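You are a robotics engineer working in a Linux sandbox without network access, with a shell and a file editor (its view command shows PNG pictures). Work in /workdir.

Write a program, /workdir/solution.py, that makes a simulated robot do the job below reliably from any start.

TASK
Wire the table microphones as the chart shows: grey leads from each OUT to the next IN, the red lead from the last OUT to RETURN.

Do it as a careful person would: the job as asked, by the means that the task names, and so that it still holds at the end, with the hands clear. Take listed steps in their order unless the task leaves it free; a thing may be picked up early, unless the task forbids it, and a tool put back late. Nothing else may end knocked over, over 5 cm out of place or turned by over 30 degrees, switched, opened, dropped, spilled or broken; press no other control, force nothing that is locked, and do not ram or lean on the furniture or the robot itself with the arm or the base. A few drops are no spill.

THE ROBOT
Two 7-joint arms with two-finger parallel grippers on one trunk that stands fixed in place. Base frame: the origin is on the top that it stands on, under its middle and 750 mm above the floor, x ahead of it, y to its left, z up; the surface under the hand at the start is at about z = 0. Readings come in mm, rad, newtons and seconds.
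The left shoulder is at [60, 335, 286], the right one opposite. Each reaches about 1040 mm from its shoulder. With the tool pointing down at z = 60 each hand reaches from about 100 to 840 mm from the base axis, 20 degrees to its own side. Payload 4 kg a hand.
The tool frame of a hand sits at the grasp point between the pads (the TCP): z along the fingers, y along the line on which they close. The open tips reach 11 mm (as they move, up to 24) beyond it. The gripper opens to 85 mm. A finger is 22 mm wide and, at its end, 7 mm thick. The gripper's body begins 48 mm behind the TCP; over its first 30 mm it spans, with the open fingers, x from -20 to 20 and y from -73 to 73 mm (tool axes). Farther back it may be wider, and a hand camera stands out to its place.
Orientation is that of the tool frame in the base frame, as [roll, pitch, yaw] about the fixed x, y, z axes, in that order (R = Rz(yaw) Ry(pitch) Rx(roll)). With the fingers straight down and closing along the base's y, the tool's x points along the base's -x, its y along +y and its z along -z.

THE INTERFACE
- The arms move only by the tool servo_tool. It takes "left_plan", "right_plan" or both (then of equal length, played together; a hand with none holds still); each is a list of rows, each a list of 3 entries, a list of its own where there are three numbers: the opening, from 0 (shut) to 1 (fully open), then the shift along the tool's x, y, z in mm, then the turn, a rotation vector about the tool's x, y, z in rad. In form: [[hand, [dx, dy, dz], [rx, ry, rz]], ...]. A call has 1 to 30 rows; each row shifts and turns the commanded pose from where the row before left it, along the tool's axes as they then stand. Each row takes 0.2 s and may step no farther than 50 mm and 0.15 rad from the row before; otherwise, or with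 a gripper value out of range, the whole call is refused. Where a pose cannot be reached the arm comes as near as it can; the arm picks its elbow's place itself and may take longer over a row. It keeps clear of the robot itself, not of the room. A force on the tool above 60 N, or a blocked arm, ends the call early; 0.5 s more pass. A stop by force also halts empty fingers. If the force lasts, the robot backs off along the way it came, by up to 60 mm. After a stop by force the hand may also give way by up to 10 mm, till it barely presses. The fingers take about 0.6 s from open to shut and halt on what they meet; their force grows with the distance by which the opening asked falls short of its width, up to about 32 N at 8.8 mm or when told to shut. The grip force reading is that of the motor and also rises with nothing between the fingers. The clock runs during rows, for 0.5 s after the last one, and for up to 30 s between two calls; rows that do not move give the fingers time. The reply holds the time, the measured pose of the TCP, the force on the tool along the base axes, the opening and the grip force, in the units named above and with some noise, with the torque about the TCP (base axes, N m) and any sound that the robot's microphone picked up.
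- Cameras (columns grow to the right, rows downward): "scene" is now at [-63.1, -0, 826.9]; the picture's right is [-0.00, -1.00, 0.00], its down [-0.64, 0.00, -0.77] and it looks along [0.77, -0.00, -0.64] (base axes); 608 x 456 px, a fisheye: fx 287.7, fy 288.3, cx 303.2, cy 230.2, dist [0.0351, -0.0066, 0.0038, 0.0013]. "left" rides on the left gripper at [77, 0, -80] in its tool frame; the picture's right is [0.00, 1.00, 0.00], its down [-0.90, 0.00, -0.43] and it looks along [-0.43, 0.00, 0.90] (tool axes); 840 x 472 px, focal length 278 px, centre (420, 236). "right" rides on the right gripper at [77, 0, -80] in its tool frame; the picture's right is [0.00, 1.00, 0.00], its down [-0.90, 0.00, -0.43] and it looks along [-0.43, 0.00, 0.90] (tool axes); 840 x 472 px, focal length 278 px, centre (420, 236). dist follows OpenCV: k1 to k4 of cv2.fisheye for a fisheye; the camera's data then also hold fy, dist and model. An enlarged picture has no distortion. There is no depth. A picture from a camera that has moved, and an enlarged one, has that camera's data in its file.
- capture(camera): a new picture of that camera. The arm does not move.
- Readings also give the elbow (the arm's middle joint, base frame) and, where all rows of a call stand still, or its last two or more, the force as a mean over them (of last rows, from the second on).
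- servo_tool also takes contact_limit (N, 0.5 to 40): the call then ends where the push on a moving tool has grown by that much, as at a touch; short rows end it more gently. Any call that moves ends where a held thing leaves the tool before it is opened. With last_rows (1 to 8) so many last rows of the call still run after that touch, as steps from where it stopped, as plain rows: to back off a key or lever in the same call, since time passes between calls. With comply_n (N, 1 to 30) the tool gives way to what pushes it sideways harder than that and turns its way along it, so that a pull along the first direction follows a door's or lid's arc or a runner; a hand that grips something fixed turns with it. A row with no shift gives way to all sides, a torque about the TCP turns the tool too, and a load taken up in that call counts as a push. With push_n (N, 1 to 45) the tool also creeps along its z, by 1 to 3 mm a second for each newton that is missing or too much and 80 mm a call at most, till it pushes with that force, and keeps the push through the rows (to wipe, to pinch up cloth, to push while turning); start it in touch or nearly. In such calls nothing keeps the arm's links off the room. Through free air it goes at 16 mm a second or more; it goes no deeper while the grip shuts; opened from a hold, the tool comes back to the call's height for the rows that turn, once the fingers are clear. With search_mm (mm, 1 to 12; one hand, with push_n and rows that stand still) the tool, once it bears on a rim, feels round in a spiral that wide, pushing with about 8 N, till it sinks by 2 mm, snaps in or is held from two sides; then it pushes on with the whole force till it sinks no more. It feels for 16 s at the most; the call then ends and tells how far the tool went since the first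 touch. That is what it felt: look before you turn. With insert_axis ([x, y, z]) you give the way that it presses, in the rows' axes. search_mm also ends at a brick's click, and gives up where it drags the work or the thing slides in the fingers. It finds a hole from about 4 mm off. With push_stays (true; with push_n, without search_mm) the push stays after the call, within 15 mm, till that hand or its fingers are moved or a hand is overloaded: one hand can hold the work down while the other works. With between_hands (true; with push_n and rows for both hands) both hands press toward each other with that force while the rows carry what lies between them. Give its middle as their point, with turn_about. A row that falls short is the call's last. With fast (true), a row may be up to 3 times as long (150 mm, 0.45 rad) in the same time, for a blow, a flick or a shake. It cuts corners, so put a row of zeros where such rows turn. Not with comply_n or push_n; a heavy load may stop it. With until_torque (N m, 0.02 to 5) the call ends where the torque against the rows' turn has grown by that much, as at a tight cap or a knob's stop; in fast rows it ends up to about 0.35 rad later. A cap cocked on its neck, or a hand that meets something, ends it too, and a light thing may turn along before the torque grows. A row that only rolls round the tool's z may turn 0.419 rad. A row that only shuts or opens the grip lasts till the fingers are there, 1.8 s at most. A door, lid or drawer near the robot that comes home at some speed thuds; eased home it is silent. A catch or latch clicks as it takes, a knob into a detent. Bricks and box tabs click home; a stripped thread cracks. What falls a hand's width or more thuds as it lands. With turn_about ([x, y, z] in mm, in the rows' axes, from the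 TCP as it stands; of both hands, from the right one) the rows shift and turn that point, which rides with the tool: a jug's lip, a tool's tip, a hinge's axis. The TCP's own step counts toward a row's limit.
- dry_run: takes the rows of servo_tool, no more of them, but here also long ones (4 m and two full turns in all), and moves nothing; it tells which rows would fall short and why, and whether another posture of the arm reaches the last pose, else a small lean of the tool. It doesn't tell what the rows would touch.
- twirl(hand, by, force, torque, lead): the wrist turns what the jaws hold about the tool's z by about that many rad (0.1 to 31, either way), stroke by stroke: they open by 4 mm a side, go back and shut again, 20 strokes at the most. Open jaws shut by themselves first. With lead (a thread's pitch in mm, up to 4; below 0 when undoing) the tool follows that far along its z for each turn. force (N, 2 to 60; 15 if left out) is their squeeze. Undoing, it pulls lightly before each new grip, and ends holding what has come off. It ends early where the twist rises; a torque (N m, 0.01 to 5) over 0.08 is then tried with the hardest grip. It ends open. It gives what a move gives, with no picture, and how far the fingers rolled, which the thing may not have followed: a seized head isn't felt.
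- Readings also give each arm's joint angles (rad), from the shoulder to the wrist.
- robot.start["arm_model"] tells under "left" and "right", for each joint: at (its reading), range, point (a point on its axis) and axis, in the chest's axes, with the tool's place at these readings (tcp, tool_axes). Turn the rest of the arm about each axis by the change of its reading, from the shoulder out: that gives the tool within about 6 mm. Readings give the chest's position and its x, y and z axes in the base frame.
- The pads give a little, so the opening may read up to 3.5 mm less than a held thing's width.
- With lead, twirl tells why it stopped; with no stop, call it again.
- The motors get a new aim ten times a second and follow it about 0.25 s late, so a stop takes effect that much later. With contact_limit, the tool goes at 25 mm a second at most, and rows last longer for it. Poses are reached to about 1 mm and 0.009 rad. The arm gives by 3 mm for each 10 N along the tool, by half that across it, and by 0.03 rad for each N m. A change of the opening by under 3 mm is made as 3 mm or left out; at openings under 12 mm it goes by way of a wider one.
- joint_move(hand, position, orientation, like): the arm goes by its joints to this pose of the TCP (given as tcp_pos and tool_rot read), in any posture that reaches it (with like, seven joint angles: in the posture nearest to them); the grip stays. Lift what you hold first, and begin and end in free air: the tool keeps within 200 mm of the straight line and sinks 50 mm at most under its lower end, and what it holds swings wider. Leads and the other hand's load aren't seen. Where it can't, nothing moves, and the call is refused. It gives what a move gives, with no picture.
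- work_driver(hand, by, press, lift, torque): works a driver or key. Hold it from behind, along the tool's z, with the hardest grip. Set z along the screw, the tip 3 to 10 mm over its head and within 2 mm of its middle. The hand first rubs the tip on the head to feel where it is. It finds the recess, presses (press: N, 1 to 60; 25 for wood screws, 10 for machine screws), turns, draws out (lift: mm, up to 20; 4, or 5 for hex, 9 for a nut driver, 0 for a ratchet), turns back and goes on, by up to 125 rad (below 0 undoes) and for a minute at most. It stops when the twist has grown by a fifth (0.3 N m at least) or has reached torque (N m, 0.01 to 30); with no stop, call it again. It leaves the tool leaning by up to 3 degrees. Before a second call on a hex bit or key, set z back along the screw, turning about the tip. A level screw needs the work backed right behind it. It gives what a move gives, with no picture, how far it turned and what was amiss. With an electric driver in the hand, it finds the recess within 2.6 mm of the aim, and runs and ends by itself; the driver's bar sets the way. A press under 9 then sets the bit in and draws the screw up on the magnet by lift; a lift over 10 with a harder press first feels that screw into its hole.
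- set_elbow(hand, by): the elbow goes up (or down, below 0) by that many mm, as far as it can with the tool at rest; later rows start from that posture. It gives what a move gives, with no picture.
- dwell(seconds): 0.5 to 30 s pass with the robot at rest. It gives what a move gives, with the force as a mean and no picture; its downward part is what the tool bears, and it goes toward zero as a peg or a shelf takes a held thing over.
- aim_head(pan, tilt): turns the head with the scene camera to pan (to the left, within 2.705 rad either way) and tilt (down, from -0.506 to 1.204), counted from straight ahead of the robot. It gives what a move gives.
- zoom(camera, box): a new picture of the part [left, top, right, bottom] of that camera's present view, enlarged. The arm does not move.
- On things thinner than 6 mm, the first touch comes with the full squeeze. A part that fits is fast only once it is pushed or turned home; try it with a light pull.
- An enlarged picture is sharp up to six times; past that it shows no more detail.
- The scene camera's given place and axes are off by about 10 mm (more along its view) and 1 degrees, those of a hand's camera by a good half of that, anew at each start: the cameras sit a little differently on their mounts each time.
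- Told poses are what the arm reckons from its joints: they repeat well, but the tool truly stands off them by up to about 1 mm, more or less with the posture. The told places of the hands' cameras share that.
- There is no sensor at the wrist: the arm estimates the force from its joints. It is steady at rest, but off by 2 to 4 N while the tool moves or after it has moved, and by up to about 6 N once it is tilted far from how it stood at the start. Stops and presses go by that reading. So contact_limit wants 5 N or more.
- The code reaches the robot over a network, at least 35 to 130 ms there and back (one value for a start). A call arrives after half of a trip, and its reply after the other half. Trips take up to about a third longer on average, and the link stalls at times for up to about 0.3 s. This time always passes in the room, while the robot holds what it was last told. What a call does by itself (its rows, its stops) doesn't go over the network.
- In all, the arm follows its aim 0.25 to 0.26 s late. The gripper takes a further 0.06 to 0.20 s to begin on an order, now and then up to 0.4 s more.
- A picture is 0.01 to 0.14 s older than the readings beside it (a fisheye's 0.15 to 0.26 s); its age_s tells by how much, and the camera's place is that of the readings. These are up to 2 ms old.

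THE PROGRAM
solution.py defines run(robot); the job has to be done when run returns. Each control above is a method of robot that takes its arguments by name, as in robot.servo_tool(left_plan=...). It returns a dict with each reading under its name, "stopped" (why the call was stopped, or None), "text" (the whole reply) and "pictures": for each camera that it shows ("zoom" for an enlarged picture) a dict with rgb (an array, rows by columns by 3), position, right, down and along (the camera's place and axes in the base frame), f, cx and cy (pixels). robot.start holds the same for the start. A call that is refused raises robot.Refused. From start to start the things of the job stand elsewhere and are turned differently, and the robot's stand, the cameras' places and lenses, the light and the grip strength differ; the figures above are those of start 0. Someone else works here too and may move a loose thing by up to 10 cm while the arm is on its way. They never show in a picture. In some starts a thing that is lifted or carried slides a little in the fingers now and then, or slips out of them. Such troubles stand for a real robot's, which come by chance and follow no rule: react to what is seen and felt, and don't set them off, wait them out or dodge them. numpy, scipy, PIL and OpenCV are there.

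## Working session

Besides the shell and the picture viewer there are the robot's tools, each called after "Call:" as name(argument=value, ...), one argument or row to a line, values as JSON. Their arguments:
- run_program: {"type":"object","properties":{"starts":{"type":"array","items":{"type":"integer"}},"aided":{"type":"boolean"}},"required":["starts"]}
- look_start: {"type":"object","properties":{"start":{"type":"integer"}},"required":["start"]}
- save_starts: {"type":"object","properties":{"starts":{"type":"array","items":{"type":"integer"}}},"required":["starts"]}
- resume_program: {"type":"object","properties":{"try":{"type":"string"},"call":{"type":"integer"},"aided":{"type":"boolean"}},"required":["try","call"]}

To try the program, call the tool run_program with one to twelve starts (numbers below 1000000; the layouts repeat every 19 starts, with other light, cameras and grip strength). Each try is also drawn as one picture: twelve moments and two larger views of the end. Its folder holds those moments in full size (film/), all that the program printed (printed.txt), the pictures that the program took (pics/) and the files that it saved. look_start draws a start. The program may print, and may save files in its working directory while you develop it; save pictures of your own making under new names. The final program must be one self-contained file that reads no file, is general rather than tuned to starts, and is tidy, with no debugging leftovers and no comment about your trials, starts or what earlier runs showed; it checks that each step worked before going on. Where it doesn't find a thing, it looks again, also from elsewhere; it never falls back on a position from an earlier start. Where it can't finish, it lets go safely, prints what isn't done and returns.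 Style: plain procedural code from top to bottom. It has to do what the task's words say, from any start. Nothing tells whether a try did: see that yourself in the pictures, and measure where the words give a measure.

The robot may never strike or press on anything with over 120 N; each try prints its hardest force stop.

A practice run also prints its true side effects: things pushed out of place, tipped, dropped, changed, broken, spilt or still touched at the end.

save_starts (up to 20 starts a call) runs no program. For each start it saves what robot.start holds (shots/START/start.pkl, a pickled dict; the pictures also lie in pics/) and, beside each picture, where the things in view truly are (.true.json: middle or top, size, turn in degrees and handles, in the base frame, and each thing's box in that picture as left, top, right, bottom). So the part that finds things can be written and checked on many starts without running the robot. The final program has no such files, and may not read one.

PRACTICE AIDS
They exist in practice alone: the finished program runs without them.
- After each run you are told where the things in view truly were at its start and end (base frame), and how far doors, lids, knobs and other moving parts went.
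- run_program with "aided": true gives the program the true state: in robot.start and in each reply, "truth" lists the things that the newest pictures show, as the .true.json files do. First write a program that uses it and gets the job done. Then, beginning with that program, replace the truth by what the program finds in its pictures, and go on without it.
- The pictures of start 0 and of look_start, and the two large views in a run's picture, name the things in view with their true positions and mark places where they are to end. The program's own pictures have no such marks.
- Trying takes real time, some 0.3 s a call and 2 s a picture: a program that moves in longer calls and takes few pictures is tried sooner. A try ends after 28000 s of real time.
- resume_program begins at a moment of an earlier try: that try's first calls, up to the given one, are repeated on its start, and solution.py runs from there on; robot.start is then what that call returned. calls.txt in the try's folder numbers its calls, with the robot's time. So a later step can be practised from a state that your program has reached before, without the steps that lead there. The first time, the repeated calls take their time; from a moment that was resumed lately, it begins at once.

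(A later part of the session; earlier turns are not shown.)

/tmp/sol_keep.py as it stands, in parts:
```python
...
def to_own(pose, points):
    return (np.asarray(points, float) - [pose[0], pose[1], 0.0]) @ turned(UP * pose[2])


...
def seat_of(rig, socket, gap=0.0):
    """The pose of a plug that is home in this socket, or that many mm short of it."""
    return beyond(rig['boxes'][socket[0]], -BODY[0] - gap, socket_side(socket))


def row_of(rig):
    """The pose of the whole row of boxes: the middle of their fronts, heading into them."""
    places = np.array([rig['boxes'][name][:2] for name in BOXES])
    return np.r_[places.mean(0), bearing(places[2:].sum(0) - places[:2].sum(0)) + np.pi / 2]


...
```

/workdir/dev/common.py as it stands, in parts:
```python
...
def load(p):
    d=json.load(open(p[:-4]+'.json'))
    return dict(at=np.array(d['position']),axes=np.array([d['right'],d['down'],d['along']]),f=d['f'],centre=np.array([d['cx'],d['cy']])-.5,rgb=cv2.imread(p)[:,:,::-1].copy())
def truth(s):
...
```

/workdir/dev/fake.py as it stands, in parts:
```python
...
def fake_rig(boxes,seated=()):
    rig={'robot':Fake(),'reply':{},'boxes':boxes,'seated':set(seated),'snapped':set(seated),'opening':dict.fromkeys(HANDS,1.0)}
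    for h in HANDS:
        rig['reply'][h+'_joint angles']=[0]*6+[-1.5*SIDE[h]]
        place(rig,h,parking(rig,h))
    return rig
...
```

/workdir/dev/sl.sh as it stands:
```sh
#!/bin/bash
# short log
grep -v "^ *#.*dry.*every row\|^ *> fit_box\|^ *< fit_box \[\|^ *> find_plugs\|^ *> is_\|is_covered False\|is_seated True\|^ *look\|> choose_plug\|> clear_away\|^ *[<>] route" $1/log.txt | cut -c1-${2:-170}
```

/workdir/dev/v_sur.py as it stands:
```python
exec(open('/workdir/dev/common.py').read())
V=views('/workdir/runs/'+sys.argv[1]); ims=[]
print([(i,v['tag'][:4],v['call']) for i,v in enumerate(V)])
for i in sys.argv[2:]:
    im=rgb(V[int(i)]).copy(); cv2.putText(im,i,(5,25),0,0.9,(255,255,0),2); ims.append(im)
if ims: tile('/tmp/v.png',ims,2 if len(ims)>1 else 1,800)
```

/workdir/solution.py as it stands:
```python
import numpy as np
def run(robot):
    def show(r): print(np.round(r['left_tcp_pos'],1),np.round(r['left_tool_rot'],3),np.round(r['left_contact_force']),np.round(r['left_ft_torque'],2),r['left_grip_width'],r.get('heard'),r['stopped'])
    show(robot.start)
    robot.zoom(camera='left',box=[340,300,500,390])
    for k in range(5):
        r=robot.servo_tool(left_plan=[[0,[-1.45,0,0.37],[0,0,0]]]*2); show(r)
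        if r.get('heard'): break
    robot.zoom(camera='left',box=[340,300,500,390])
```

```bash
cd /workdir && python dev/v_sur.py 023_start16 25 28 33 45 > /dev/null; dev/sl.sh runs/023_start16 150 | grep -v " dry " | sed -n '216,275p'
```

```text
    < plan_shift {}
  < plan_pull {}
  > pull_cable
    #249 L 12 [389 64.3 86.1] F [-0 -1 2] w [21.5] el [465 380 388] q7 1.27  
    #250 L 2 [388.6 64.9 41] F [-0 -1 4] w [21.5] el [471 379 361] q7 1.26  
    #251 L 5 contact_limit=8 [388.2 64.6 25] F [0 -0 3] w [21.5] el [473 381 350] q7 1.25  
    #252 L 2 [388.2 64.6 25.1] F [1 -0 2] w [3.2] el [473 381 350] q7 1.25  
    #253 L 11 [484.4 77.1 27.9] F [-7 -6 2] w [3.2] el [472 394 341] q7 1.57  
  #254 L 2 [482.8 75.4 26.8] F [-0 -1 1] w [27.3] el [473 394 339] q7 1.57  
  #255 L 4 [496.6 81.7 84.4] F [-3 -2 -2] w [27.5] el [466 394 377] q7 1.63  
STATE at call 255
> serve (MIC 2,OUT) 0
  #257 L 13 [209.6 101.2 330.3] F [1 -0 1] w [85.3] el [238 458 645] q7 -0.131  
    < find_plugs ([283.2 10.68 -2.06],[393.2 -16.59 -1.89])
  < choose_plug ([283.2 10.68 -2.06],[296.4 34.18 0.88 298.3 36.49 0.88 ..],True)
  > plan_insertion (MIC 2,OUT) [283.2 10.68 -2.06] 1.8
  < plan_insertion {}
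  #262 L 10 [353.9 33.9 80.5] F [-0 1 2] w [85.3] el [415 394 504] q7 0.155  
  > measure_box left MIC 2
  #264 R 10 [356.5 -110.8 117.5] F [1 -2 -0] w [0] el [247 -225 648] q7 -0.147  
  > hold_down right [356.5 -110.1 91.02 3.67 0.2 0]
    #265 R 10 contact_limit=6 [355.3 -110.4 91.8] F [-0 -2 0] w [0] el [261 -215 637] q7 -0.154 stopped in row 10 (right hand): LIMIT 
    #266 R 5 push_n=36 push_stays=True [355.2 -110.5 91.5] F [-3 -7 38] w [0] el [259 -217 639] q7 -0.154  
  > measure_box left MIC 2
  > pick_plug grey [283.2 10.68 -2.06]
    #268 L 5 [289 21 86.5] F [1 -1 0] w [25.5] el [417 364 507] q7 0.201  
    < find_plugs ([281.4 9.39 -2.14])
    #270 L 2 [286.5 18.7 44.8] F [-1 -0 1] w [25.5] el [436 349 475] q7 0.234  
    #271 L 5 contact_limit=8 [288.3 19.3 26.9] F [-1 -0 2] w [25.5] el [447 349 450] q7 0.175  
    #272 L 2 [288.4 19.6 27.1] F [1 0 2] w [25.5] el [447 346 451] q7 0.176  
    #273 L 2 [288.2 19.2 27.4] F [0 -0 2] w [25.5] el [447 349 450] q7 0.183  
    #274 L 2 [287.5 19.1 26.4] F [1 -1 3] w [25.5] el [448 348 449] q7 0.176  
    #275 L 2 [287.5 19.1 26.5] F [0 -1 3] w [15.1] el [447 348 450] q7 0.176  
  < pick_plug ([281.4 9.39 -2.14],1.49)
  #276 L 12 [320.9 33.7 50.1] F [1 0 1] w [15.1] el [427 377 487] q7 -0.047  
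  > push_home left (MIC 2,OUT) 0.25 1.49
    #278 L 5 [318.3 21.2 50.1] F [-0 2 2] w [15.1] el [428 363 488] q7 -0.077  
    #279 L 2 [318.3 21.2 50.1] F [-1 2 2] w [15.1] el [428 363 488] q7 -0.077  
    #280 L 2 [317.4 20.2 50.1] F [-0 -0 1] w [15.1] el [428 362 488] q7 -0.082  
    #281 L 2 [317.4 20.2 50.1] F [-0 -0 1] w [15.1] el [428 362 488] q7 -0.082  
    #282 L 2 [317.7 21.5 49.6] F [0 -0 -0] w [15.1] el [429 364 486] q7 -0.065  
    #283 L 23 contact_limit=20 [312.8 -0.2 49.6] F [-3 15 4] w [14.8] el [461 352 413] q7 -0.173  snap
  < push_home True
  #284 L 2 [315.6 -5.2 49.9] F [2 3 2] w [26.7] el [461 351 412] q7 -0.182  
  #285 L 4 [312.5 7.4 104.1] F [1 -0 0] w [27.3] el [450 370 440] q7 -0.127  
  #286 R 3 [352.7 -111.1 106.5] F [-1 -1 -2] w [0] el [251 -222 645] q7 -0.152  
STATE at call 286
> serve (MIC 3,IN) 0
  #288 R 10 [431.5 -261.2 438.9] F [2 -2 1] w [0] el [127 -320 701] q7 -0.117  
  #290 L 8 [233.9 116 332.5] F [-0 0 2] w [85.3] el [324 458 588] q7 -0.267  
    < find_plugs ([393.6 -18.06 4.36])
  < choose_plug ([393.6 -18.06 4.36],[401.6 9.46 7.95 401.3 12.44 7.95 ..],True)
  > plan_insertion (MIC 3,IN) [393.6 -18.06 4.36] 4.6
  < plan_insertion None
  > resting_place (MIC 3,IN)
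    > plan_insertion (MIC 3,IN) [139.3 18.5 -1.64] 1.8
    < plan_insertion None
    > plan_insertion (MIC 3,IN) [161.2 16.95 -1.64] 1.8
    < plan_insertion None
    > plan_insertion (MIC 3,IN) [186.2 15.18 -1.64] 1.8
```

View /tmp/v.png

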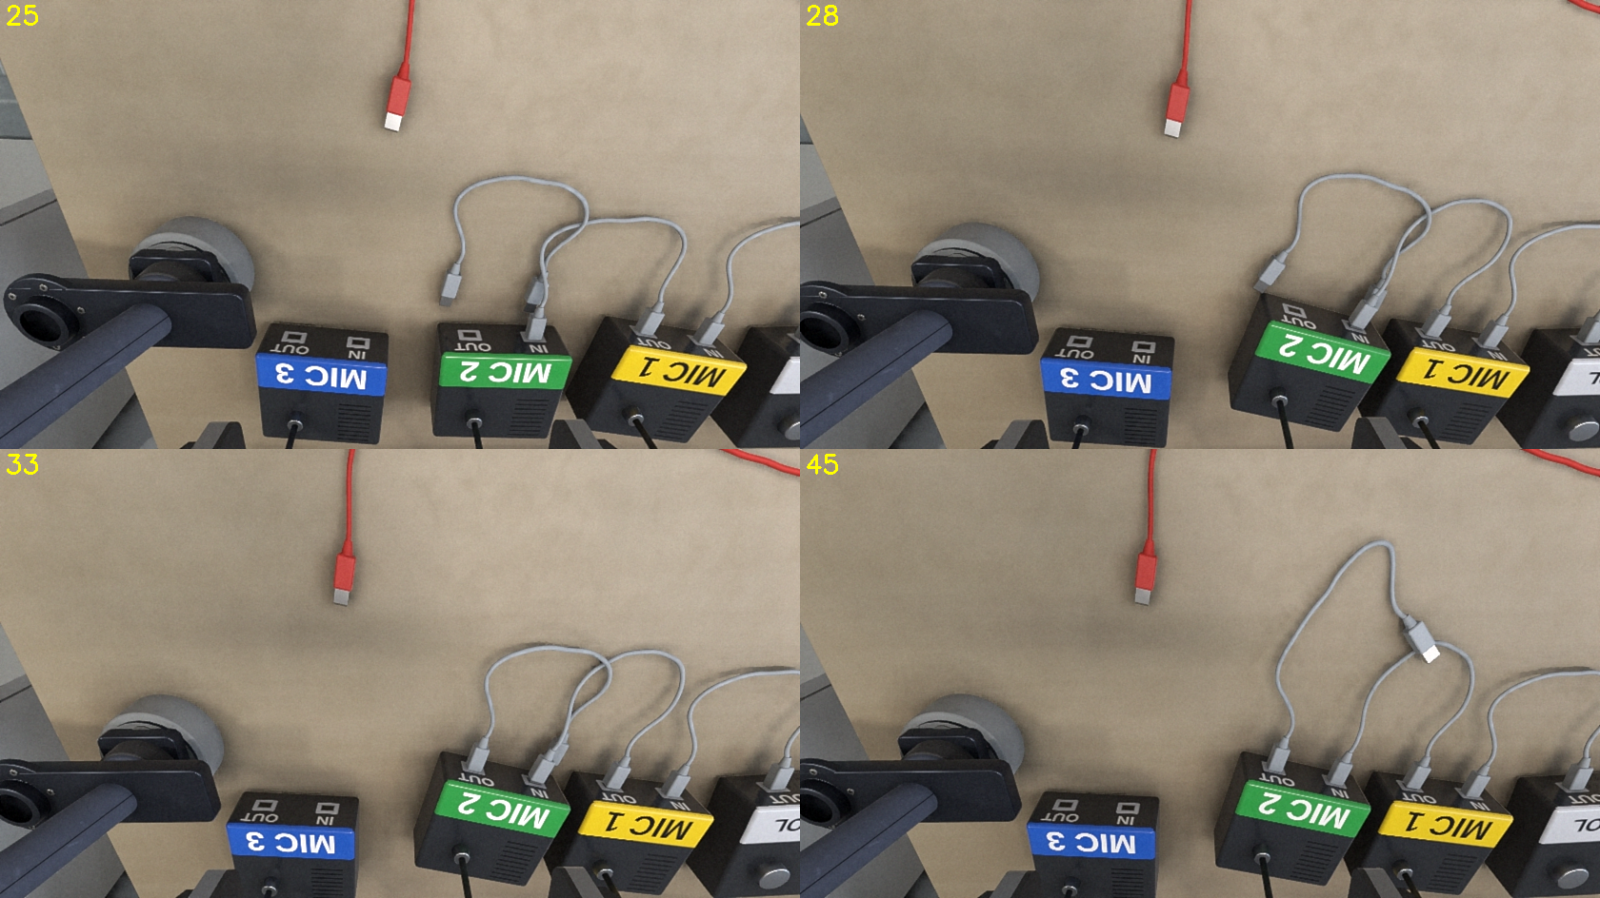

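```bash
cd /workdir && awk '/STATE at call 286/,/STATE at call 450/' runs/023_start16/log.txt | grep -v "^ *[<>] route" | cut -c1-230 | sed -n '1,12p'; awk '/STATE at call 286/,/STATE at call 450/' runs/023_start16/log.txt | grep " dry " | sed 's/^ *#[0-9]* dry [0-9]* //; s/row [0-9, ]*//g; s/short by.*//' | sort | uniq -c | sort -rn | head; cat dev/fake.py; ls shots | head -30; ls dev
```

```text
STATE at call 286
> serve (MIC 3,IN) 0
    #287 dry 2 every row is in reach
  #288 R 10 [431.5 -261.2 438.9] F [2 -2 1] w [0] el [127 -320 701] q7 -0.117  
    #289 dry 1 every row is in reach
  #290 L 8 [233.9 116 332.5] F [-0 0 2] w [85.3] el [324 458 588] q7 -0.267  
  look 33 survey call 291
  > is_seated grey [451.1 -31.46 -1.72]
  < is_seated True
  > is_seated grey [516.4 -41.27 -1.72]
  < is_seated True
  > is_seated grey [374.2 -23.83 -1.83]
    117 left hand would fall short: (: joint 1 at its end (1 is at the shoulder); 
     42 left hand would fall short: (: joint 1, 7 at its end (1 is at the shoulder); 
      2 every is in reach
exec(open('/workdir/dev/common.py').read())
class Fake:
    class Refused(Exception): pass
    start={'chest position':[0,0,285.6],'arm_model':{h:{'point':[0,[60,335*SIDE[h],0]]} for h in HANDS}}
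    n=0
    def dry_run(s,**k): s.n+=1; return {'every row is in reach':1}
def place(rig,hand,stance,winding=None):
    rig['reply'][hand+'_tcp_pos']=stance[:3]; rig['reply'][hand+'_tool_rot']=Rotation.from_matrix(tool_axes(stance)).as_euler('xyz')
    w=winding_at(rig,hand,stance) if winding is None else winding
    rig['reply'][hand+'_joint angles']=[0]*6+[(np.pi-w)*SIDE[hand]]
def fake_rig(boxes,seated=()):
    rig={'robot':Fake(),'reply':{},'boxes':boxes,'seated':set(seated),'snapped':set(seated),'opening':dict.fromkeys(HANDS,1.0)}
    for h in HANDS:
        rig['reply'][h+'_joint angles']=[0]*6+[-1.5*SIDE[h]]
        place(rig,h,parking(rig,h))
    return rig
def state(run,n):
    R=pickle.load(open(f'/workdir/runs/{run}/rigs.pkl','rb')); r=R[n]
    rig=fake_rig(r['boxes']); rig.update(r); return rig
0
1
10
11
12
13
14
15
16
17
18
2
3
4
5
6
7
8
9
ba1.py
ba2.py
base.py
c1.py
cal.pkl
common.py
e1.py
e2.py
e3.py
e4.py
e5.py
e6.py
e7.py
e8.py
ed.py
fake.py
g1.py
g2.py
hook.py
hooked.txt
k1.py
k2.py
k3.py
k4.py
k5.py
k6.py
mkresume.py
pl1.py
resume.py
sheet.py
sl.sh
t_ch.py
t_fing.py
t_row.py
t_row2.py
t_sur.py
v_any.py
v_inhand.py
v_map.py
v_sur.py
x1.py
x2.py
```

```bash
cd /workdir && cat runs/023_start13/printed.txt | cut -c1-150; python dev/v_sur.py 023_start13 0 5 7 9;  dev/sl.sh runs/023_start13 150 | grep -v " dry " | awk '/serve \(MIC 1,IN\) 0/,0' | head -50
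```

```text
MIC 1 IN - the lead lies where no hand can take it
MIC 1 IN - the left hand did not get through
MIC 1 IN - the lead lies where no hand can take it
MIC 1 IN - the lead lies where no hand can take it
MIC 1 IN - the left hand did not get through
MIC 1 IN - the lead lies where no hand can take it
MIC 1 IN - the lead lies where no hand can take it
MIC 1 IN - the left hand did not get through
MIC 1 IN - the lead lies where no hand can take it
MIC 1 IN - the lead lies where no hand can take it
MIC 1 IN - the left hand did not get through
MIC 1 IN - the lead lies where no hand can take it
Not plugged in: MIC 1 IN, MIC 1 OUT, MIC 2 IN, MIC 2 OUT, MIC 3 IN, MIC 3 OUT, CONTROL RETURN
real 120 cpu 32
[(0, 'surv', 11), (1, 'meas', 16), (2, 'meas', 20), (3, 'pick', 22), (4, 'plug', 27), (5, 'surv', 38), (6, 'surv', 43), (7, 'surv', 46), (8, 'surv', 51), (9, 'surv', 54), (10, 'surv', 59), (11, 'surv', 62), (12, 'surv', 67)]
> serve (MIC 1,IN) 0
  #35 R 10 [431 -261.1 441] F [1 0 0] w [0] el [124 -310 701] q7 -1.3  
  #37 L 9 [611.6 89.8 332.7] F [-0 0 0] w [85] el [314 232 606] q7 -1.82  
    < find_plugs ([374.6 28.99 4.31],[464.4 2.57 4.84],[294.3 65.96 4.31],[587.4 -40.49 4.84],..5)
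  < choose_plug ([587.4 -40.49 4.84],[584 -11.7 7.98 583.8 -8.71 7.93 ..],True)
  > plan_pull (MIC 1,IN) [584 -11.7 7.98 583.8 -8.71 7.93 ..] (55)
  < plan_pull None
< serve MISS the lead lies where no hand can take it
STATE at call 38
> serve (MIC 1,IN) 1
  #40 L 7 [429.5 259.7 440.4] F [0 -1 -0] w [85] el [123 312 701] q7 -1.77  
< serve MISS the left hand did not get through
STATE at call 40
> serve (MIC 1,IN) 2
  #42 L 8 [616 159.8 319.5] F [0 -0 0] w [85] el [313 237 609] q7 -1.76  
    < find_plugs ([465.4 3.23 4.84],[375.6 29.61 4.31],[295.3 66.54 4.31],[590.4 -41.87 5.01],..5)
  < choose_plug ([590.4 -41.87 5.01],[583.5 -17.96 7.75 583.9 -14.98 7.75 ..],True)
  > plan_pull (MIC 1,IN) [583.5 -17.96 7.75 583.9 -14.98 7.75 ..] (55)
  < plan_pull None
< serve MISS the lead lies where no hand can take it
STATE at call 43
> serve (MIC 1,IN) 3
  #45 L 5 [521.8 93.9 332] F [1 1 -0] w [85] el [229 251 663] q7 -1.85  
    < find_plugs ([464.4 3.28 4.84],[373.5 28.71 4.31],[293.3 66.64 4.31],[590.4 -41.87 5.01],..5)
  < choose_plug ([590.4 -41.87 5.01],[583.7 -15.98 7.7 584 -13 7.75 ..],True)
  > plan_pull (MIC 1,IN) [583.7 -15.98 7.7 584 -13 7.75 ..] (55)
  < plan_pull None
< serve MISS the lead lies where no hand can take it
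STATE at call 46
> serve (MIC 1,IN) 4
  #48 L 5 [431.4 260.9 440.1] F [0 -1 -0] w [85] el [126 311 701] q7 -1.78  
< serve MISS the left hand did not get through
STATE at call 48
> serve (MIC 1,IN) 5
  #50 L 7 [353.3 101.9 331.9] F [1 0 -0] w [85] el [97 312 705] q7 -2.04  
    < find_plugs ([292.2 67.04 4.31],[374.4 29 4.31],[468.3 2.42 5.01],[593.3 -41.7 5.01],..5)
  < choose_plug ([593.3 -41.7 5.01],[585.7 -17.81 8 585.3 -14.84 8 ..],True)
  > plan_pull (MIC 1,IN) [585.7 -17.81 8 585.3 -14.84 8 ..] (55)
  < plan_pull None
< serve MISS the lead lies where no hand can take it
STATE at call 51
> serve (MIC 1,IN) 6
  #53 L 8 [612.3 88.5 332.8] F [1 1 -1] w [85] el [317 233 605] q7 -1.84  
    < find_plugs ([375 29.38 4.32],[465 2.66 4.85],[291.5 67.85 4.15],[588.3 -41.45 4.85],..5)
  < choose_plug ([588.3 -41.45 4.85],[584.5 -12.71 8.04 584.1 -9.74 7.99 ..],True)
  > plan_pull (MIC 1,IN) [584.5 -12.71 8.04 584.1 -9.74 7.99 ..] (55)
  < plan_pull None
< serve MISS the lead lies where no hand can take it
STATE at call 54
> serve (MIC 1,IN) 7
```

View /tmp/v.png

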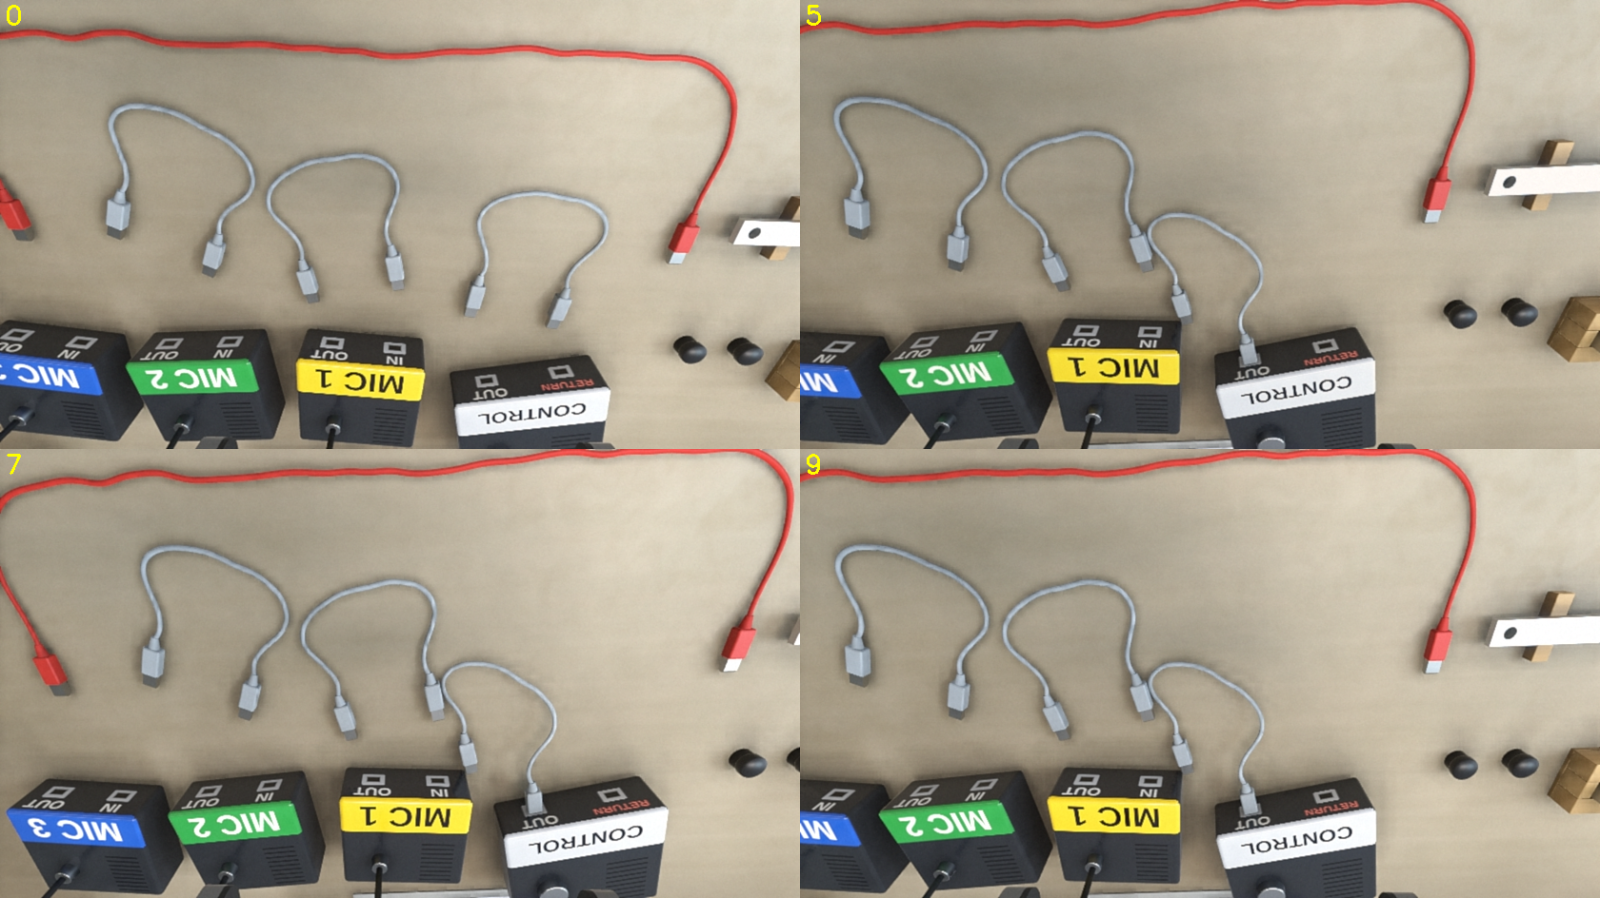

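```bash
cd /workdir && cat dev/common.py | head -50; python -c "
import pickle,numpy as np
for s in (0,13,16):
    d=pickle.load(open(f'shots/{s}/start.pkl','rb'))
    for h in ('left','right')[:2 if s==0 else 1]:
        m=d['arm_model'][h]
        print(s,h,{k:np.round(np.array(v,float),2).tolist() for k,v in m.items() if k in (('at','range','point','axis') if s==0 else ('range',))})
"; head -c 1500 runs/023_start16/calls.txt; awk '/STATE at call 286/,/STATE at call 450/' runs/023_start16/log.txt | grep " dry " | sed -n '3,12p' | cut -c1-260
```

```text
import json,glob,pickle,cv2,numpy as np,sys
np.set_printoptions(precision=2,suppress=True,linewidth=200)
for f in sorted(glob.glob('/workdir/src/*.py')): exec(compile(open(f).read(),f,'exec'))
def load(p):
    d=json.load(open(p[:-4]+'.json'))
    return dict(at=np.array(d['position']),axes=np.array([d['right'],d['down'],d['along']]),f=d['f'],centre=np.array([d['cx'],d['cy']])-.5,rgb=cv2.imread(p)[:,:,::-1].copy())
def truth(s):
    seen={}
    for c in ['scene','left','right']:
        for t in json.load(open(f'/workdir/shots/{s%19}/pics/000_{c}.true.json'))['things']:
            seen[(t['name'],tuple(t['centre']))]=t
    boxes={};plugs=[]
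    for t in seen.values():
        if 'yaw' not in t: continue
        h=np.radians(t['yaw']+90)
        for n,k in zip(BOXES,('contr','yellow','green','blue')):
            if t['name'].startswith(k): boxes[n]=np.r_[(np.array(t['centre'])-(65 if k=='contr' else 82.5)*direction(h))[:2],wrap(h)]
        if 'plug' in t['name']: plugs.append((t['name'].split()[0],np.r_[t['centre'][:2],wrap(h)]))
    return boxes,plugs
def tile(name,ims,c,w=None):
    if w: ims=[cv2.resize(i,(w,int(i.shape[0]*w/i.shape[1])),interpolation=cv2.INTER_AREA) for i in ims]
    H=max(i.shape[0] for i in ims);W=max(i.shape[1] for i in ims)
    ims=[np.pad(i if i.ndim==3 else np.dstack([i]*3),((0,H-i.shape[0]),(0,W-i.shape[1]),(0,0))) for i in ims]
    while len(ims)%c: ims.append(np.zeros_like(ims[0]))
    cv2.imwrite(name,np.vstack([np.hstack(ims[i:i+c]) for i in range(0,len(ims),c)])[:,:,::-1])
def views(run_dir):
    V=pickle.load(open(run_dir+'/views.pkl','rb'))
    P=sorted(glob.glob(run_dir+'/pics/*_zoom.png'),key=lambda p:int(p.split('/')[-1].split('_')[0]))
    J=[json.load(open(p[:-4]+'.json')) for p in P]
    k=0
    for v in V:
        while not(abs(J[k]['f']-v['f'])<0.6 and abs(J[k]['cx']-.5-v['centre'][0])<0.6 and abs(J[k]['cy']-.5-v['centre'][1])<0.6): k+=1
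        v['path']=P[k]; k+=1
    return V
def rgb(v):
    v['rgb']=cv2.imread(v['path'])[:,:,::-1].copy(); return v['rgb']
0 left {'at': [0.02, 0.23, -0.47, 1.57, 0.11, 1.36, 2.65], 'range': [[-3.05, 3.05], [-2.2, 2.2], [-3.05, 3.05], [0.03, 2.53], [-3.05, 3.05], [-2.04, 2.04], [-3.05, 3.05]], 'point': [[60.0, 330.0, -128.3], [60.1, 335.4, 0.0], [108.4, 340.9, 204.8], [153.6, 334.4, 410.3], [330.4, 232.0, 368.4], [421.7, 182.7, 346.9], [421.8, 182.5, 179.4]], 'axis': [[0.0, 0.0, -1.0], [0.02, 1.0, 0.0], [0.23, -0.0, 0.97], [0.45, 0.89, -0.1], [0.86, -0.46, -0.2], [0.47, 0.88, 0.0], [0.0, -0.0, -1.0]]}
0 right {'at': [0.36, 0.18, -0.35, 1.52, 0.06, 1.45, 2.43], 'range': [[-3.05, 3.05], [-2.2, 2.2], [-3.05, 3.05], [0.03, 2.53], [-3.05, 3.05], [-2.04, 2.04], [-3.05, 3.05]], 'point': [[60.0, -330.0, -128.3], [61.9, -335.0, 0.0], [98.7, -328.0, 207.2], [129.1, -310.1, 414.6], [282.3, -170.7, 390.4], [362.1, -102.1, 377.9], [361.9, -102.0, 210.5]], 'axis': [[0.0, 0.0, 1.0], [-0.35, 0.94, 0.0], [-0.16, -0.06, -0.98], [-0.64, 0.76, 0.06], [-0.75, -0.65, 0.12], [-0.65, 0.76, 0.0], [0.0, -0.0, 1.0]]}
13 left {'range': [[-3.05, 3.05], [-2.2, 2.2], [-3.05, 3.05], [0.03, 2.53], [-3.05, 3.05], [-2.04, 2.04], [-3.05, 3.05]]}
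16 left {'range': [[-3.05, 3.05], [-2.2, 2.2], [-3.05, 3.05], [0.03, 2.53], [-3.05, 3.05], [-2.04, 2.04], [-3.05, 3.05]]}
1 2.2 s servo_tool
2 4.7 s servo_tool
3 6.1 s aim_head
4 6.2 s zoom
5 6.6 s dry_run
6 13.2 s servo_tool
7 14.3 s servo_tool
8 14.4 s zoom
9 15.4 s dry_run
10 17.9 s servo_tool
11 18.0 s zoom
12 21.4 s dry_run
13 21.5 s dry_run
14 21.7 s dry_run
15 21.9 s dry_run
16 22.0 s dry_run
17 22.1 s dry_run
18 22.3 s dry_run
19 23.5 s dry_run
20 23.6 s dry_run
21 26.2 s servo_tool
22 26.4 s zoom
23 32.9 s servo_tool
24 35.5 s servo_tool
25 37.2 s servo_tool
26 37.3 s zoom
27 39.0 s servo_tool
28 39.2 s zoom
29 40.4 s servo_tool
30 42.1 s servo_tool
31 43.1 s servo_tool
32 44.2 s servo_tool
33 45.2 s servo_tool
34 46.2 s servo_tool
35 47.7 s servo_tool
36 50.7 s servo_tool
37 50.9 s zoom
38 52.5 s servo_tool
39 57.8 s servo_tool
40 59.0 s servo_tool
41 60.6 s servo_tool
42 62.0 s servo_tool
43 62.2 s dry_run
44 65.0 s servo_tool
45 65.1 s dry_run
46 67.4 s servo_tool
47 67.5 s zoom
48 71.6 s dry_run
49 73.1 s dry_run
50 73.2 s dry_run
51 75.8 s servo_tool
52 76.0 s zoom
53 80.1 s servo_tool
54 82.8 s servo_tool
55 84.4 s servo_tool
56 84.5 s zoom
57 87.0 s servo_tool
58 87.1 s zoom
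59 88.4 s servo_tool
60 90.7 s servo_tool
61 92.2 s servo_tool
62 95.2 s servo_tool
63 95.3 s zoom
64 97.0 s servo_tool
65 100.8 s servo_tool
66 103.9 s servo_tool
67 105.1 s servo_tool
68 106.5 s servo_tool
69 107.8 s servo_tool
70 108.0 s dry_run
71 110.7 s servo_tool
72 110.9 s dry_run
73 113.3 s servo_tool
74 113.5 s zoom
75 116.5 s dry_run
76 116.7 s dry_run
77 116.8 s dry_run
78 117.0 s dry_run
79 117.2        #292 dry 7 left hand would fall short: row 1, 2, 3, 4, 5, 6, 7 (row 1: joint 1 at its end (1 is at the shoulder); short by 122.0 mm and 0.035 rad; another posture of the arm reaches the last pose)
        #293 dry 8 left hand would fall short: row 1, 2, 3, 4, 5, 6, 7, 8 (row 1: joint 1 at its end (1 is at the shoulder); short by 5.0 mm and 0.0 rad; another posture of the arm reaches the last pose)
        #294 dry 8 left hand would fall short: row 2, 3, 4, 5, 6, 7, 8 (row 2: joint 1 at its end (1 is at the shoulder); short by 130.0 mm and 0.244 rad; another posture of the arm reaches the last pose)
        #295 dry 10 left hand would fall short: row 2, 3, 4, 5, 6, 7, 8, 9, 10 (row 2: joint 1 at its end (1 is at the shoulder); short by 37.0 mm and 0.768 rad; another posture of the arm reaches the last pose)
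        #296 dry 11 left hand would fall short: row 3, 4, 5, 6, 7, 8, 9, 10, 11 (row 3: joint 1, 7 at its end (1 is at the shoulder); short by 40.0 mm and 1.396 rad; another posture of the arm reaches the last pose)
        #297 dry 11 left hand would fall short: row 3, 4, 5, 6, 7, 8, 9, 10, 11 (row 3: joint 1, 7 at its end (1 is at the shoulder); short by 4.0 mm and 0.82 rad; another posture of the arm reaches the last pose)
        #298 dry 7 left hand would fall short: row 1, 2, 3, 4, 5, 6, 7 (row 1: joint 1 at its end (1 is at the shoulder); short by 139.0 mm and 0.07 rad; another posture of the arm reaches the last pose)
        #299 dry 8 left hand would fall short: row 1, 2, 3, 4, 5, 6, 7, 8 (row 1: joint 1 at its end (1 is at the shoulder); short by 29.0 mm and 0.035 rad; another posture of the arm reaches the last pose)
        #300 dry 8 left hand would fall short: row 2, 3, 4, 5, 6, 7, 8 (row 2: joint 1 at its end (1 is at the shoulder); short by 161.0 mm and 0.279 rad; another posture of the arm reaches the last pose)
        #301 dry 10 left hand would fall short: row 2, 3, 4, 5, 6, 7, 8, 9, 10 (row 2: joint 1 at its end (1 is at the shoulder); short by 29.0 mm and 0.611 rad; another posture of the arm reaches the last pose)
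```

```bash
cd /workdir && python -c "
import pickle,numpy as np
np.set_printoptions(precision=2,suppress=True,linewidth=200)
for s in range(19):
    d=pickle.load(open(f'shots/{s}/start.pkl','rb'))
    print(s,*[np.array(d[h+'_joint angles']) for h in ('left','right')],np.array(d['left_tcp_pos']).round(),np.array(d['right_tcp_pos']).round())
"; grep -l "joint 1" runs/02*/log.txt | while read f; do echo $f $(grep -c "joint 1" $f); done; grep -n "joint_move" -r dev/*.py runs/*/solution.py | cut -c1-160 | head
```

```text
0 [ 0.02  0.23 -0.47  1.57  0.1   1.36  2.65] [ 0.36  0.18 -0.35  1.52  0.06  1.45  2.44] [422. 182. 323.] [ 362. -102.  354.]
1 [-0.46  0.63 -1.24  1.46  0.6   1.46  2.37] [ 0.02  0.36 -0.63  1.54  0.22  1.31  2.46] [495. 224. 289.] [ 439. -137.  292.]
2 [-0.44  0.34 -1.14  1.47  0.31  1.52  2.46] [-0.52  0.35 -1.13  1.7   0.33  1.3   2.46] [418. 192. 362.] [ 409. -211.  292.]
3 [ 0.72  0.44  1.16  1.46 -0.41  1.5  -2.71] [-0.2   0.34 -0.81  1.65  0.26  1.27  2.48] [494. 340. 330.] [ 425. -175.  282.]
4 [-0.19  0.23 -0.69  1.56  0.15  1.4   2.63] [ 0.51  0.22 -0.23  1.4   0.05  1.52  2.4 ] [416. 196. 335.] [369. -75. 373.]
5 [-0.52  0.34 -1.22  1.48  0.32  1.54  2.46] [ 0.41  0.2  -0.31  1.5   0.06  1.45  2.42] [413. 203. 368.] [365. -90. 352.]
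6 [ 0.02  0.17 -0.38  1.57  0.06  1.42  2.74] [-0.03  0.34 -0.7   1.42  0.21  1.46  2.47] [411. 207. 344.] [ 438. -142.  342.]
7 [ 0.03  0.16 -0.37  1.54  0.06  1.46  2.75] [-0.06  0.35 -0.72  1.49  0.23  1.39  2.47] [410. 207. 357.] [ 436. -147.  319.]
8 [-0.64  0.42 -1.15  1.43  0.38  1.54  2.65] [-0.01  0.33 -0.67  1.42  0.2   1.47  2.49] [463. 284. 355.] [ 436. -144.  345.]
9 [-0.27  0.2  -0.69  1.73  0.14  1.26  2.69] [-0.13  0.34 -0.78  1.53  0.25  1.37  2.47] [403. 222. 293.] [ 432. -157.  313.]
10 [-0.56  0.43 -1.07  1.46  0.38  1.48  2.63] [ 0.07  0.4  -0.62  1.51  0.24  1.31  2.42] [471. 271. 333.] [ 444. -120.  285.]
11 [-0.12  0.21 -0.57  1.63  0.12  1.33  2.67] [-0.46  0.49 -1.04  1.46  0.42  1.43  2.55] [414. 201. 315.] [ 486. -245.  309.]
12 [-0.58  0.46 -1.44  1.49  0.46  1.58  2.31] [-0.21  0.34 -0.81  1.66  0.26  1.25  2.48] [413. 202. 361.] [ 424. -178.  277.]
13 [-0.19  0.21 -0.68  1.54  0.14  1.44  2.65] [ 0.03  0.38 -0.63  1.58  0.23  1.25  2.45] [414. 200. 347.] [ 440. -136.  271.]
14 [-0.17  0.22 -0.61  1.72  0.13  1.24  2.67] [-0.19  0.3  -0.8   1.51  0.21  1.43  2.52] [409. 210. 286.] [ 425. -174.  337.]
15 [ 0.1   0.3  -0.5   1.4   0.14  1.47  2.54] [ 0.    0.35 -0.64  1.56  0.21  1.3   2.48] [437. 142. 350.] [ 437. -143.  290.]
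16 [ 2.26 -0.74  1.3   1.49  0.74  1.81  2.3 ] [-0.19  0.3  -0.8   1.5   0.22  1.43  2.52] [447. 311. 371.] [ 427. -173.  338.]
17 [-0.11  0.37 -0.76  1.61  0.27  1.27  2.44] [-0.47  0.56 -1.18  1.4   0.51  1.51  2.46] [433. 155. 278.] [ 491. -234.  323.]
18 [-0.5   0.34 -1.19  1.48  0.31  1.53  2.46] [-0.19  0.3  -0.8   1.51  0.22  1.43  2.52] [414. 201. 365.] [ 425. -174.  336.]
runs/022_start16/log.txt 19
runs/023_start16/log.txt 1442
dev/e1.py:7:    r = note(robot.joint_move(hand='left', position=[450, 120, 250], orientation=Rot.from_matrix(R).as_euler('xyz').tolist()))
dev/e2.py:4:    r = note(robot.joint_move(hand='left', position=[450, 120, 250], orientation=Rot.from_matrix(R).as_euler('xyz').tolist()))
dev/e3.py:4:    r = note(robot.joint_move(hand='left', position=[450, 120, 250], orientation=Rot.from_matrix(R).as_euler('xyz').tolist()))
dev/e5.py:12:    r = note(robot.joint_move(hand='right', position=(spot + [0, 0, 220]).tolist(), orientation=Rot.from_matrix(Rh).as_euler('xyz').tolist())); sho
dev/e7.py:19:        note(robot.joint_move(hand='left', position=(T - 170 * vec(hb) + [0,0,200]).tolist(), orientation=Rot.from_matrix(R).as_euler('xyz').tolist
runs/003_start0/solution.py:47:    r = note(robot.joint_move(hand='left', position=[450, 120, 250], orientation=Rot.from_matrix(R).as_euler('xyz').tolist()))
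runs/004_start0/solution.py:71:    r = note(robot.joint_move(hand='left', position=[450, 120, 250], orientation=Rot.from_matrix(R).as_euler('xyz').tolist()))
runs/005_start0/solution.py:78:    r = note(robot.joint_move(hand='left', position=[450, 120, 250], orientation=Rot.from_matrix(R).as_euler('xyz').tolist()))
runs/007_start0/solution.py:86:    r = note(robot.joint_move(hand='right', position=(spot + [0, 0, 220]).tolist(), orientation=Rot.from_matrix(Rh).as_euler('xyz
runs/009_start0/solution.py:93:        note(robot.joint_move(hand='left', position=(T - 170 * vec(hb) + [0,0,200]).tolist(), orientation=Rot.from_matrix(R).as_e
```

```bash
cd /workdir && cat dev/v_map.py dev/t_ch.py; python dev/v_map.py 023_start13:5:587:-20
```

```text
exec(open('/workdir/dev/fake.py').read())
ims=[]
for a in sys.argv[1:]:
    run,i,*c=a.split(':'); v=views('/workdir/runs/'+run)[int(i)]; rgb(v); rig=fake_rig(v['boxes'],v['seated']); sock=next_socket(rig); col=colour_of(sock)
    row=row_of(rig); m=to_own(row,v['target'])
    table=map_table(v,rig['boxes'],beyond(row,m[0]-200,m[1]-350),420,700)
    top=sample(v['rgb'],project(v,table['points']))
    lay=np.uint8(np.dstack([table['red'],table['grey'],0.5*table['taken']+0.5*table['bulky']])*255)
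    if c:
        q=to_own(table['corner'],[float(c[0]),float(c[1]),0]).astype(int); sl=np.s_[max(q[0]-70,0):q[0]+50,max(q[1]-60,0):q[1]+60]
        pattern = [(0, 0.5, -12, 12, -1, 6), (0, 0.5, -14, -4, 3, 7), (0, 0.2, -28, -15, -1, 2.5),(0, -0.4, -27, -19, 6, 11), (0, -0.2, 31, 39, -1, 5), (1, -0.4, -12, 22, 13, 18)]
        sc,an=match([np.minimum(table[col]+.75*crossing(table,col,5),1),table['taken']],pattern,np.arange(-np.pi,np.pi,np.pi/18),1.0)
        k=np.unravel_index(sc[sl].argmax(),sc[sl].shape); p=np.r_[table['points'][sl][k][:2],table['corner'][2]+an[sl][k]]
        print(a,'score',sc[sl].max(),p,'blur',blur(table[col],5.)[sl][k],blur(table['bulky'],4.)[sl][k],'body',on_map(table,col,to_world(p,corners(np.arange(-12,9),np.arange(-5,6),[0]))).mean(),has_cable(table,col,p),is_covered(table,col,p))
        top,lay=[cv2.resize(x[sl],None,fx=3,fy=3) for x in (top,lay)]
    ims+=[top,lay]
tile('/tmp/v.png',ims,4 if c else 2)
exec(open('/workdir/dev/fake.py').read())
# replay choose_plug on the survey views of runs
_sl=spare_link
def spare_link(*a):
    r=_sl(*a); print('   spare %.1f'%r,end=''); return r
for run in sys.argv[1:]:
    run,*sel=run.split(':')
    V=views('/workdir/runs/'+run); print(run)
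    for i,v in enumerate(V):
        if v['tag']!='survey' or (sel and str(i) not in sel): continue
        rgb(v); rig=fake_rig(v['boxes'],v['seated']); sock=next_socket(rig)
        if not sock: continue
        row=row_of(rig); m=to_own(row,v['target'])
        table=map_table(v,rig['boxes'],beyond(row,m[0]-200,m[1]-350),420,700)
        P=find_plugs(table,colour_of(sock),np.arange(-np.pi,np.pi,np.pi/18))
        try:
            p,r,c=choose_plug(rig,sock,table,v)
            print(' ',i,*sock,len(P),p if p is None else p.round(1),c,'' if p is None or not is_covered(table,colour_of(sock),p) else 'covered')
        except Miss as e: print(' ',i,*sock,len(P),e)
023_start13:5:587:-20 score 1.1587532 [587.42 -40.49   4.84] blur 0.8905669 0.96216583 body 0.99987125 True False
```

View /tmp/v.png

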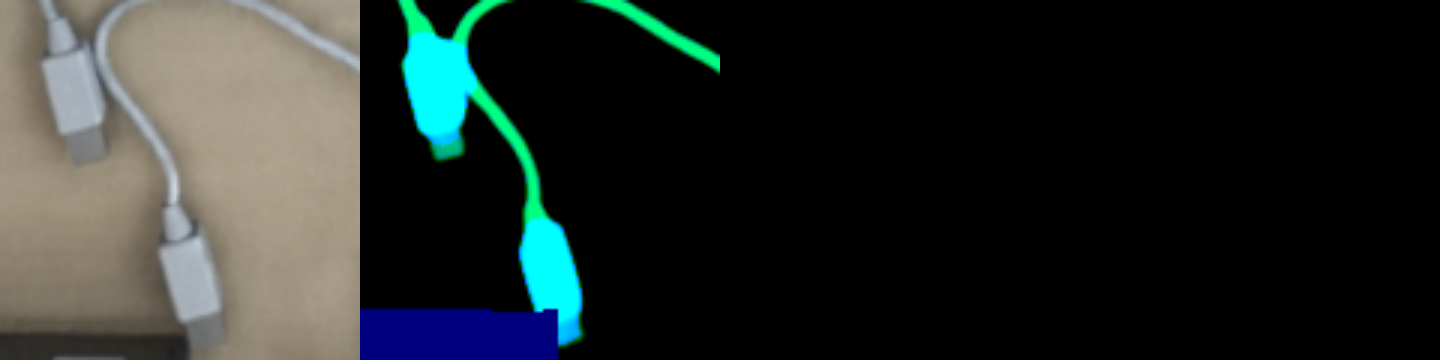

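```bash
cd /workdir && cat > dev/a1.py <<'E'
exec(open('/workdir/dev/fake.py').read())
for s in range(19):
    boxes,plugs=truth(s)
    if len(boxes)<4: print(s,'boxes',list(boxes)); continue
    rig=fake_rig(boxes); row=row_of(rig)
    g=sorted([p for c,p in plugs if c!='red'],key=lambda p:-to_own(row,p*[1,1,0])[1])
    out=[]
    for k,sock in enumerate(SOCKETS[:6]):
        for j in range(k+1,len(g)):
            d=to_own(seat_of(rig,sock),g[j]*[1,1,0])
            if abs(d[1])<35 and d[0]>-110: out.append(f'{k}<-{j}:({d[0]:.0f},{d[1]:.0f})')
    print(s,len(g),'off',[int(to_own(seat_of(rig,SOCKETS[j]),g[j]*[1,1,0])[1]) for j in range(len(g))],*out)
E
python dev/a1.py
```

```text
0 boxes ['MIC 2', 'MIC 1', 'MIC 3']
1 boxes ['MIC 1', 'MIC 2', 'CONTROL']
2 6 off [86, 81, 50, 80, 24, 48] 0<-1:(-104,-1) 1<-2:(-70,-15)
3 boxes ['MIC 1', 'MIC 2', 'CONTROL']
4 boxes ['MIC 2', 'MIC 1', 'MIC 3']
5 boxes ['MIC 2', 'MIC 1', 'MIC 3']
6 boxes ['MIC 1', 'MIC 2', 'CONTROL']
7 boxes ['MIC 1', 'MIC 2', 'CONTROL']
8 boxes ['MIC 1', 'MIC 2', 'CONTROL']
9 boxes ['MIC 1', 'MIC 2', 'CONTROL']
10 boxes ['MIC 1', 'MIC 2', 'CONTROL']
11 6 off [-15, -7, 12, -6, 11, 36]
12 boxes ['MIC 1', 'MIC 2', 'CONTROL']
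13 boxes ['MIC 1', 'MIC 2', 'MIC 3']
14 boxes ['MIC 1', 'MIC 2', 'CONTROL']
15 6 off [-55, -30, 28, 28, -16, 37]
16 boxes ['MIC 1', 'MIC 2', 'CONTROL']
17 6 off [9, 37, 18, 46, 38, 43]
18 boxes ['MIC 2', 'MIC 1', 'MIC 3']
```

```bash
cd /workdir && cat > dev/a1.py <<'E'
exec(open('/workdir/dev/fake.py').read())
for s in range(19):
    boxes,plugs=truth(s)
    if 'CONTROL' not in boxes: boxes['CONTROL']=boxes['MIC 1']+np.r_[0.54*(boxes['MIC 1']-boxes['MIC 3'])[:2],0]
    if 'MIC 3' not in boxes: boxes['MIC 3']=boxes['MIC 2']+np.r_[(boxes['MIC 2']-boxes['MIC 1'])[:2],0]
    rig=fake_rig(boxes); row=row_of(rig)
    g=sorted([p for c,p in plugs if c!='red'],key=lambda p:-to_own(row,p*[1,1,0])[1])
    out=[]
    for k,sock in enumerate(SOCKETS[:6]):
        for j in range(k+1,len(g)):
            d=to_own(seat_of(rig,sock),g[j]*[1,1,0])
            if abs(d[1])<35 and d[0]>-110: out.append(f'{k}<-{j}:({d[0]:.0f},{d[1]:.0f})')
    print(s,len(g),'off',[int(to_own(seat_of(rig,SOCKETS[j]),g[j]*[1,1,0])[1]) for j in range(len(g))],*out)
E
python dev/a1.py
```

```text
0 6 off [-36, -20, 0, 56, -23, -40]
1 6 off [15, 10, 6, 23, -28, -6]
2 6 off [86, 81, 50, 80, 24, 48] 0<-1:(-104,-1) 1<-2:(-70,-15)
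3 6 off [14, 61, -26, -12, -7, 24]
4 6 off [13, 36, 23, 39, 29, 60]
5 6 off [88, 103, 56, 55, -26, -14] 0<-1:(-70,4)
6 6 off [27, 7, -1, 36, 19, 28]
7 6 off [61, 73, 9, 24, 47, 57] 0<-1:(-29,-29)
8 6 off [21, 60, -2, 31, 16, 38]
9 6 off [-36, -19, -5, 20, -15, -4]
10 6 off [-37, -12, 4, 49, 25, 52]
11 6 off [-15, -7, 12, -6, 11, 36]
12 6 off [85, 61, 18, 58, 61, 80] 0<-1:(-82,-5) 3<-4:(-59,-5) 4<-5:(-77,-27)
13 6 off [58, 76, 56, 86, 64, 57] 0<-1:(-31,-31) 1<-2:(-69,-9) 2<-3:(-44,-30) 3<-4:(-76,-2)
14 6 off [-31, -8, 3, 16, -27, -10]
15 6 off [-55, -30, 28, 28, -16, 37]
16 6 off [17, 19, -2, 63, 67, 89] 3<-4:(-26,1) 4<-5:(-32,-22)
17 6 off [9, 37, 18, 46, 38, 43]
18 6 off [57, 91, 68, 90, 9, -5] 2<-3:(-79,-15)
```

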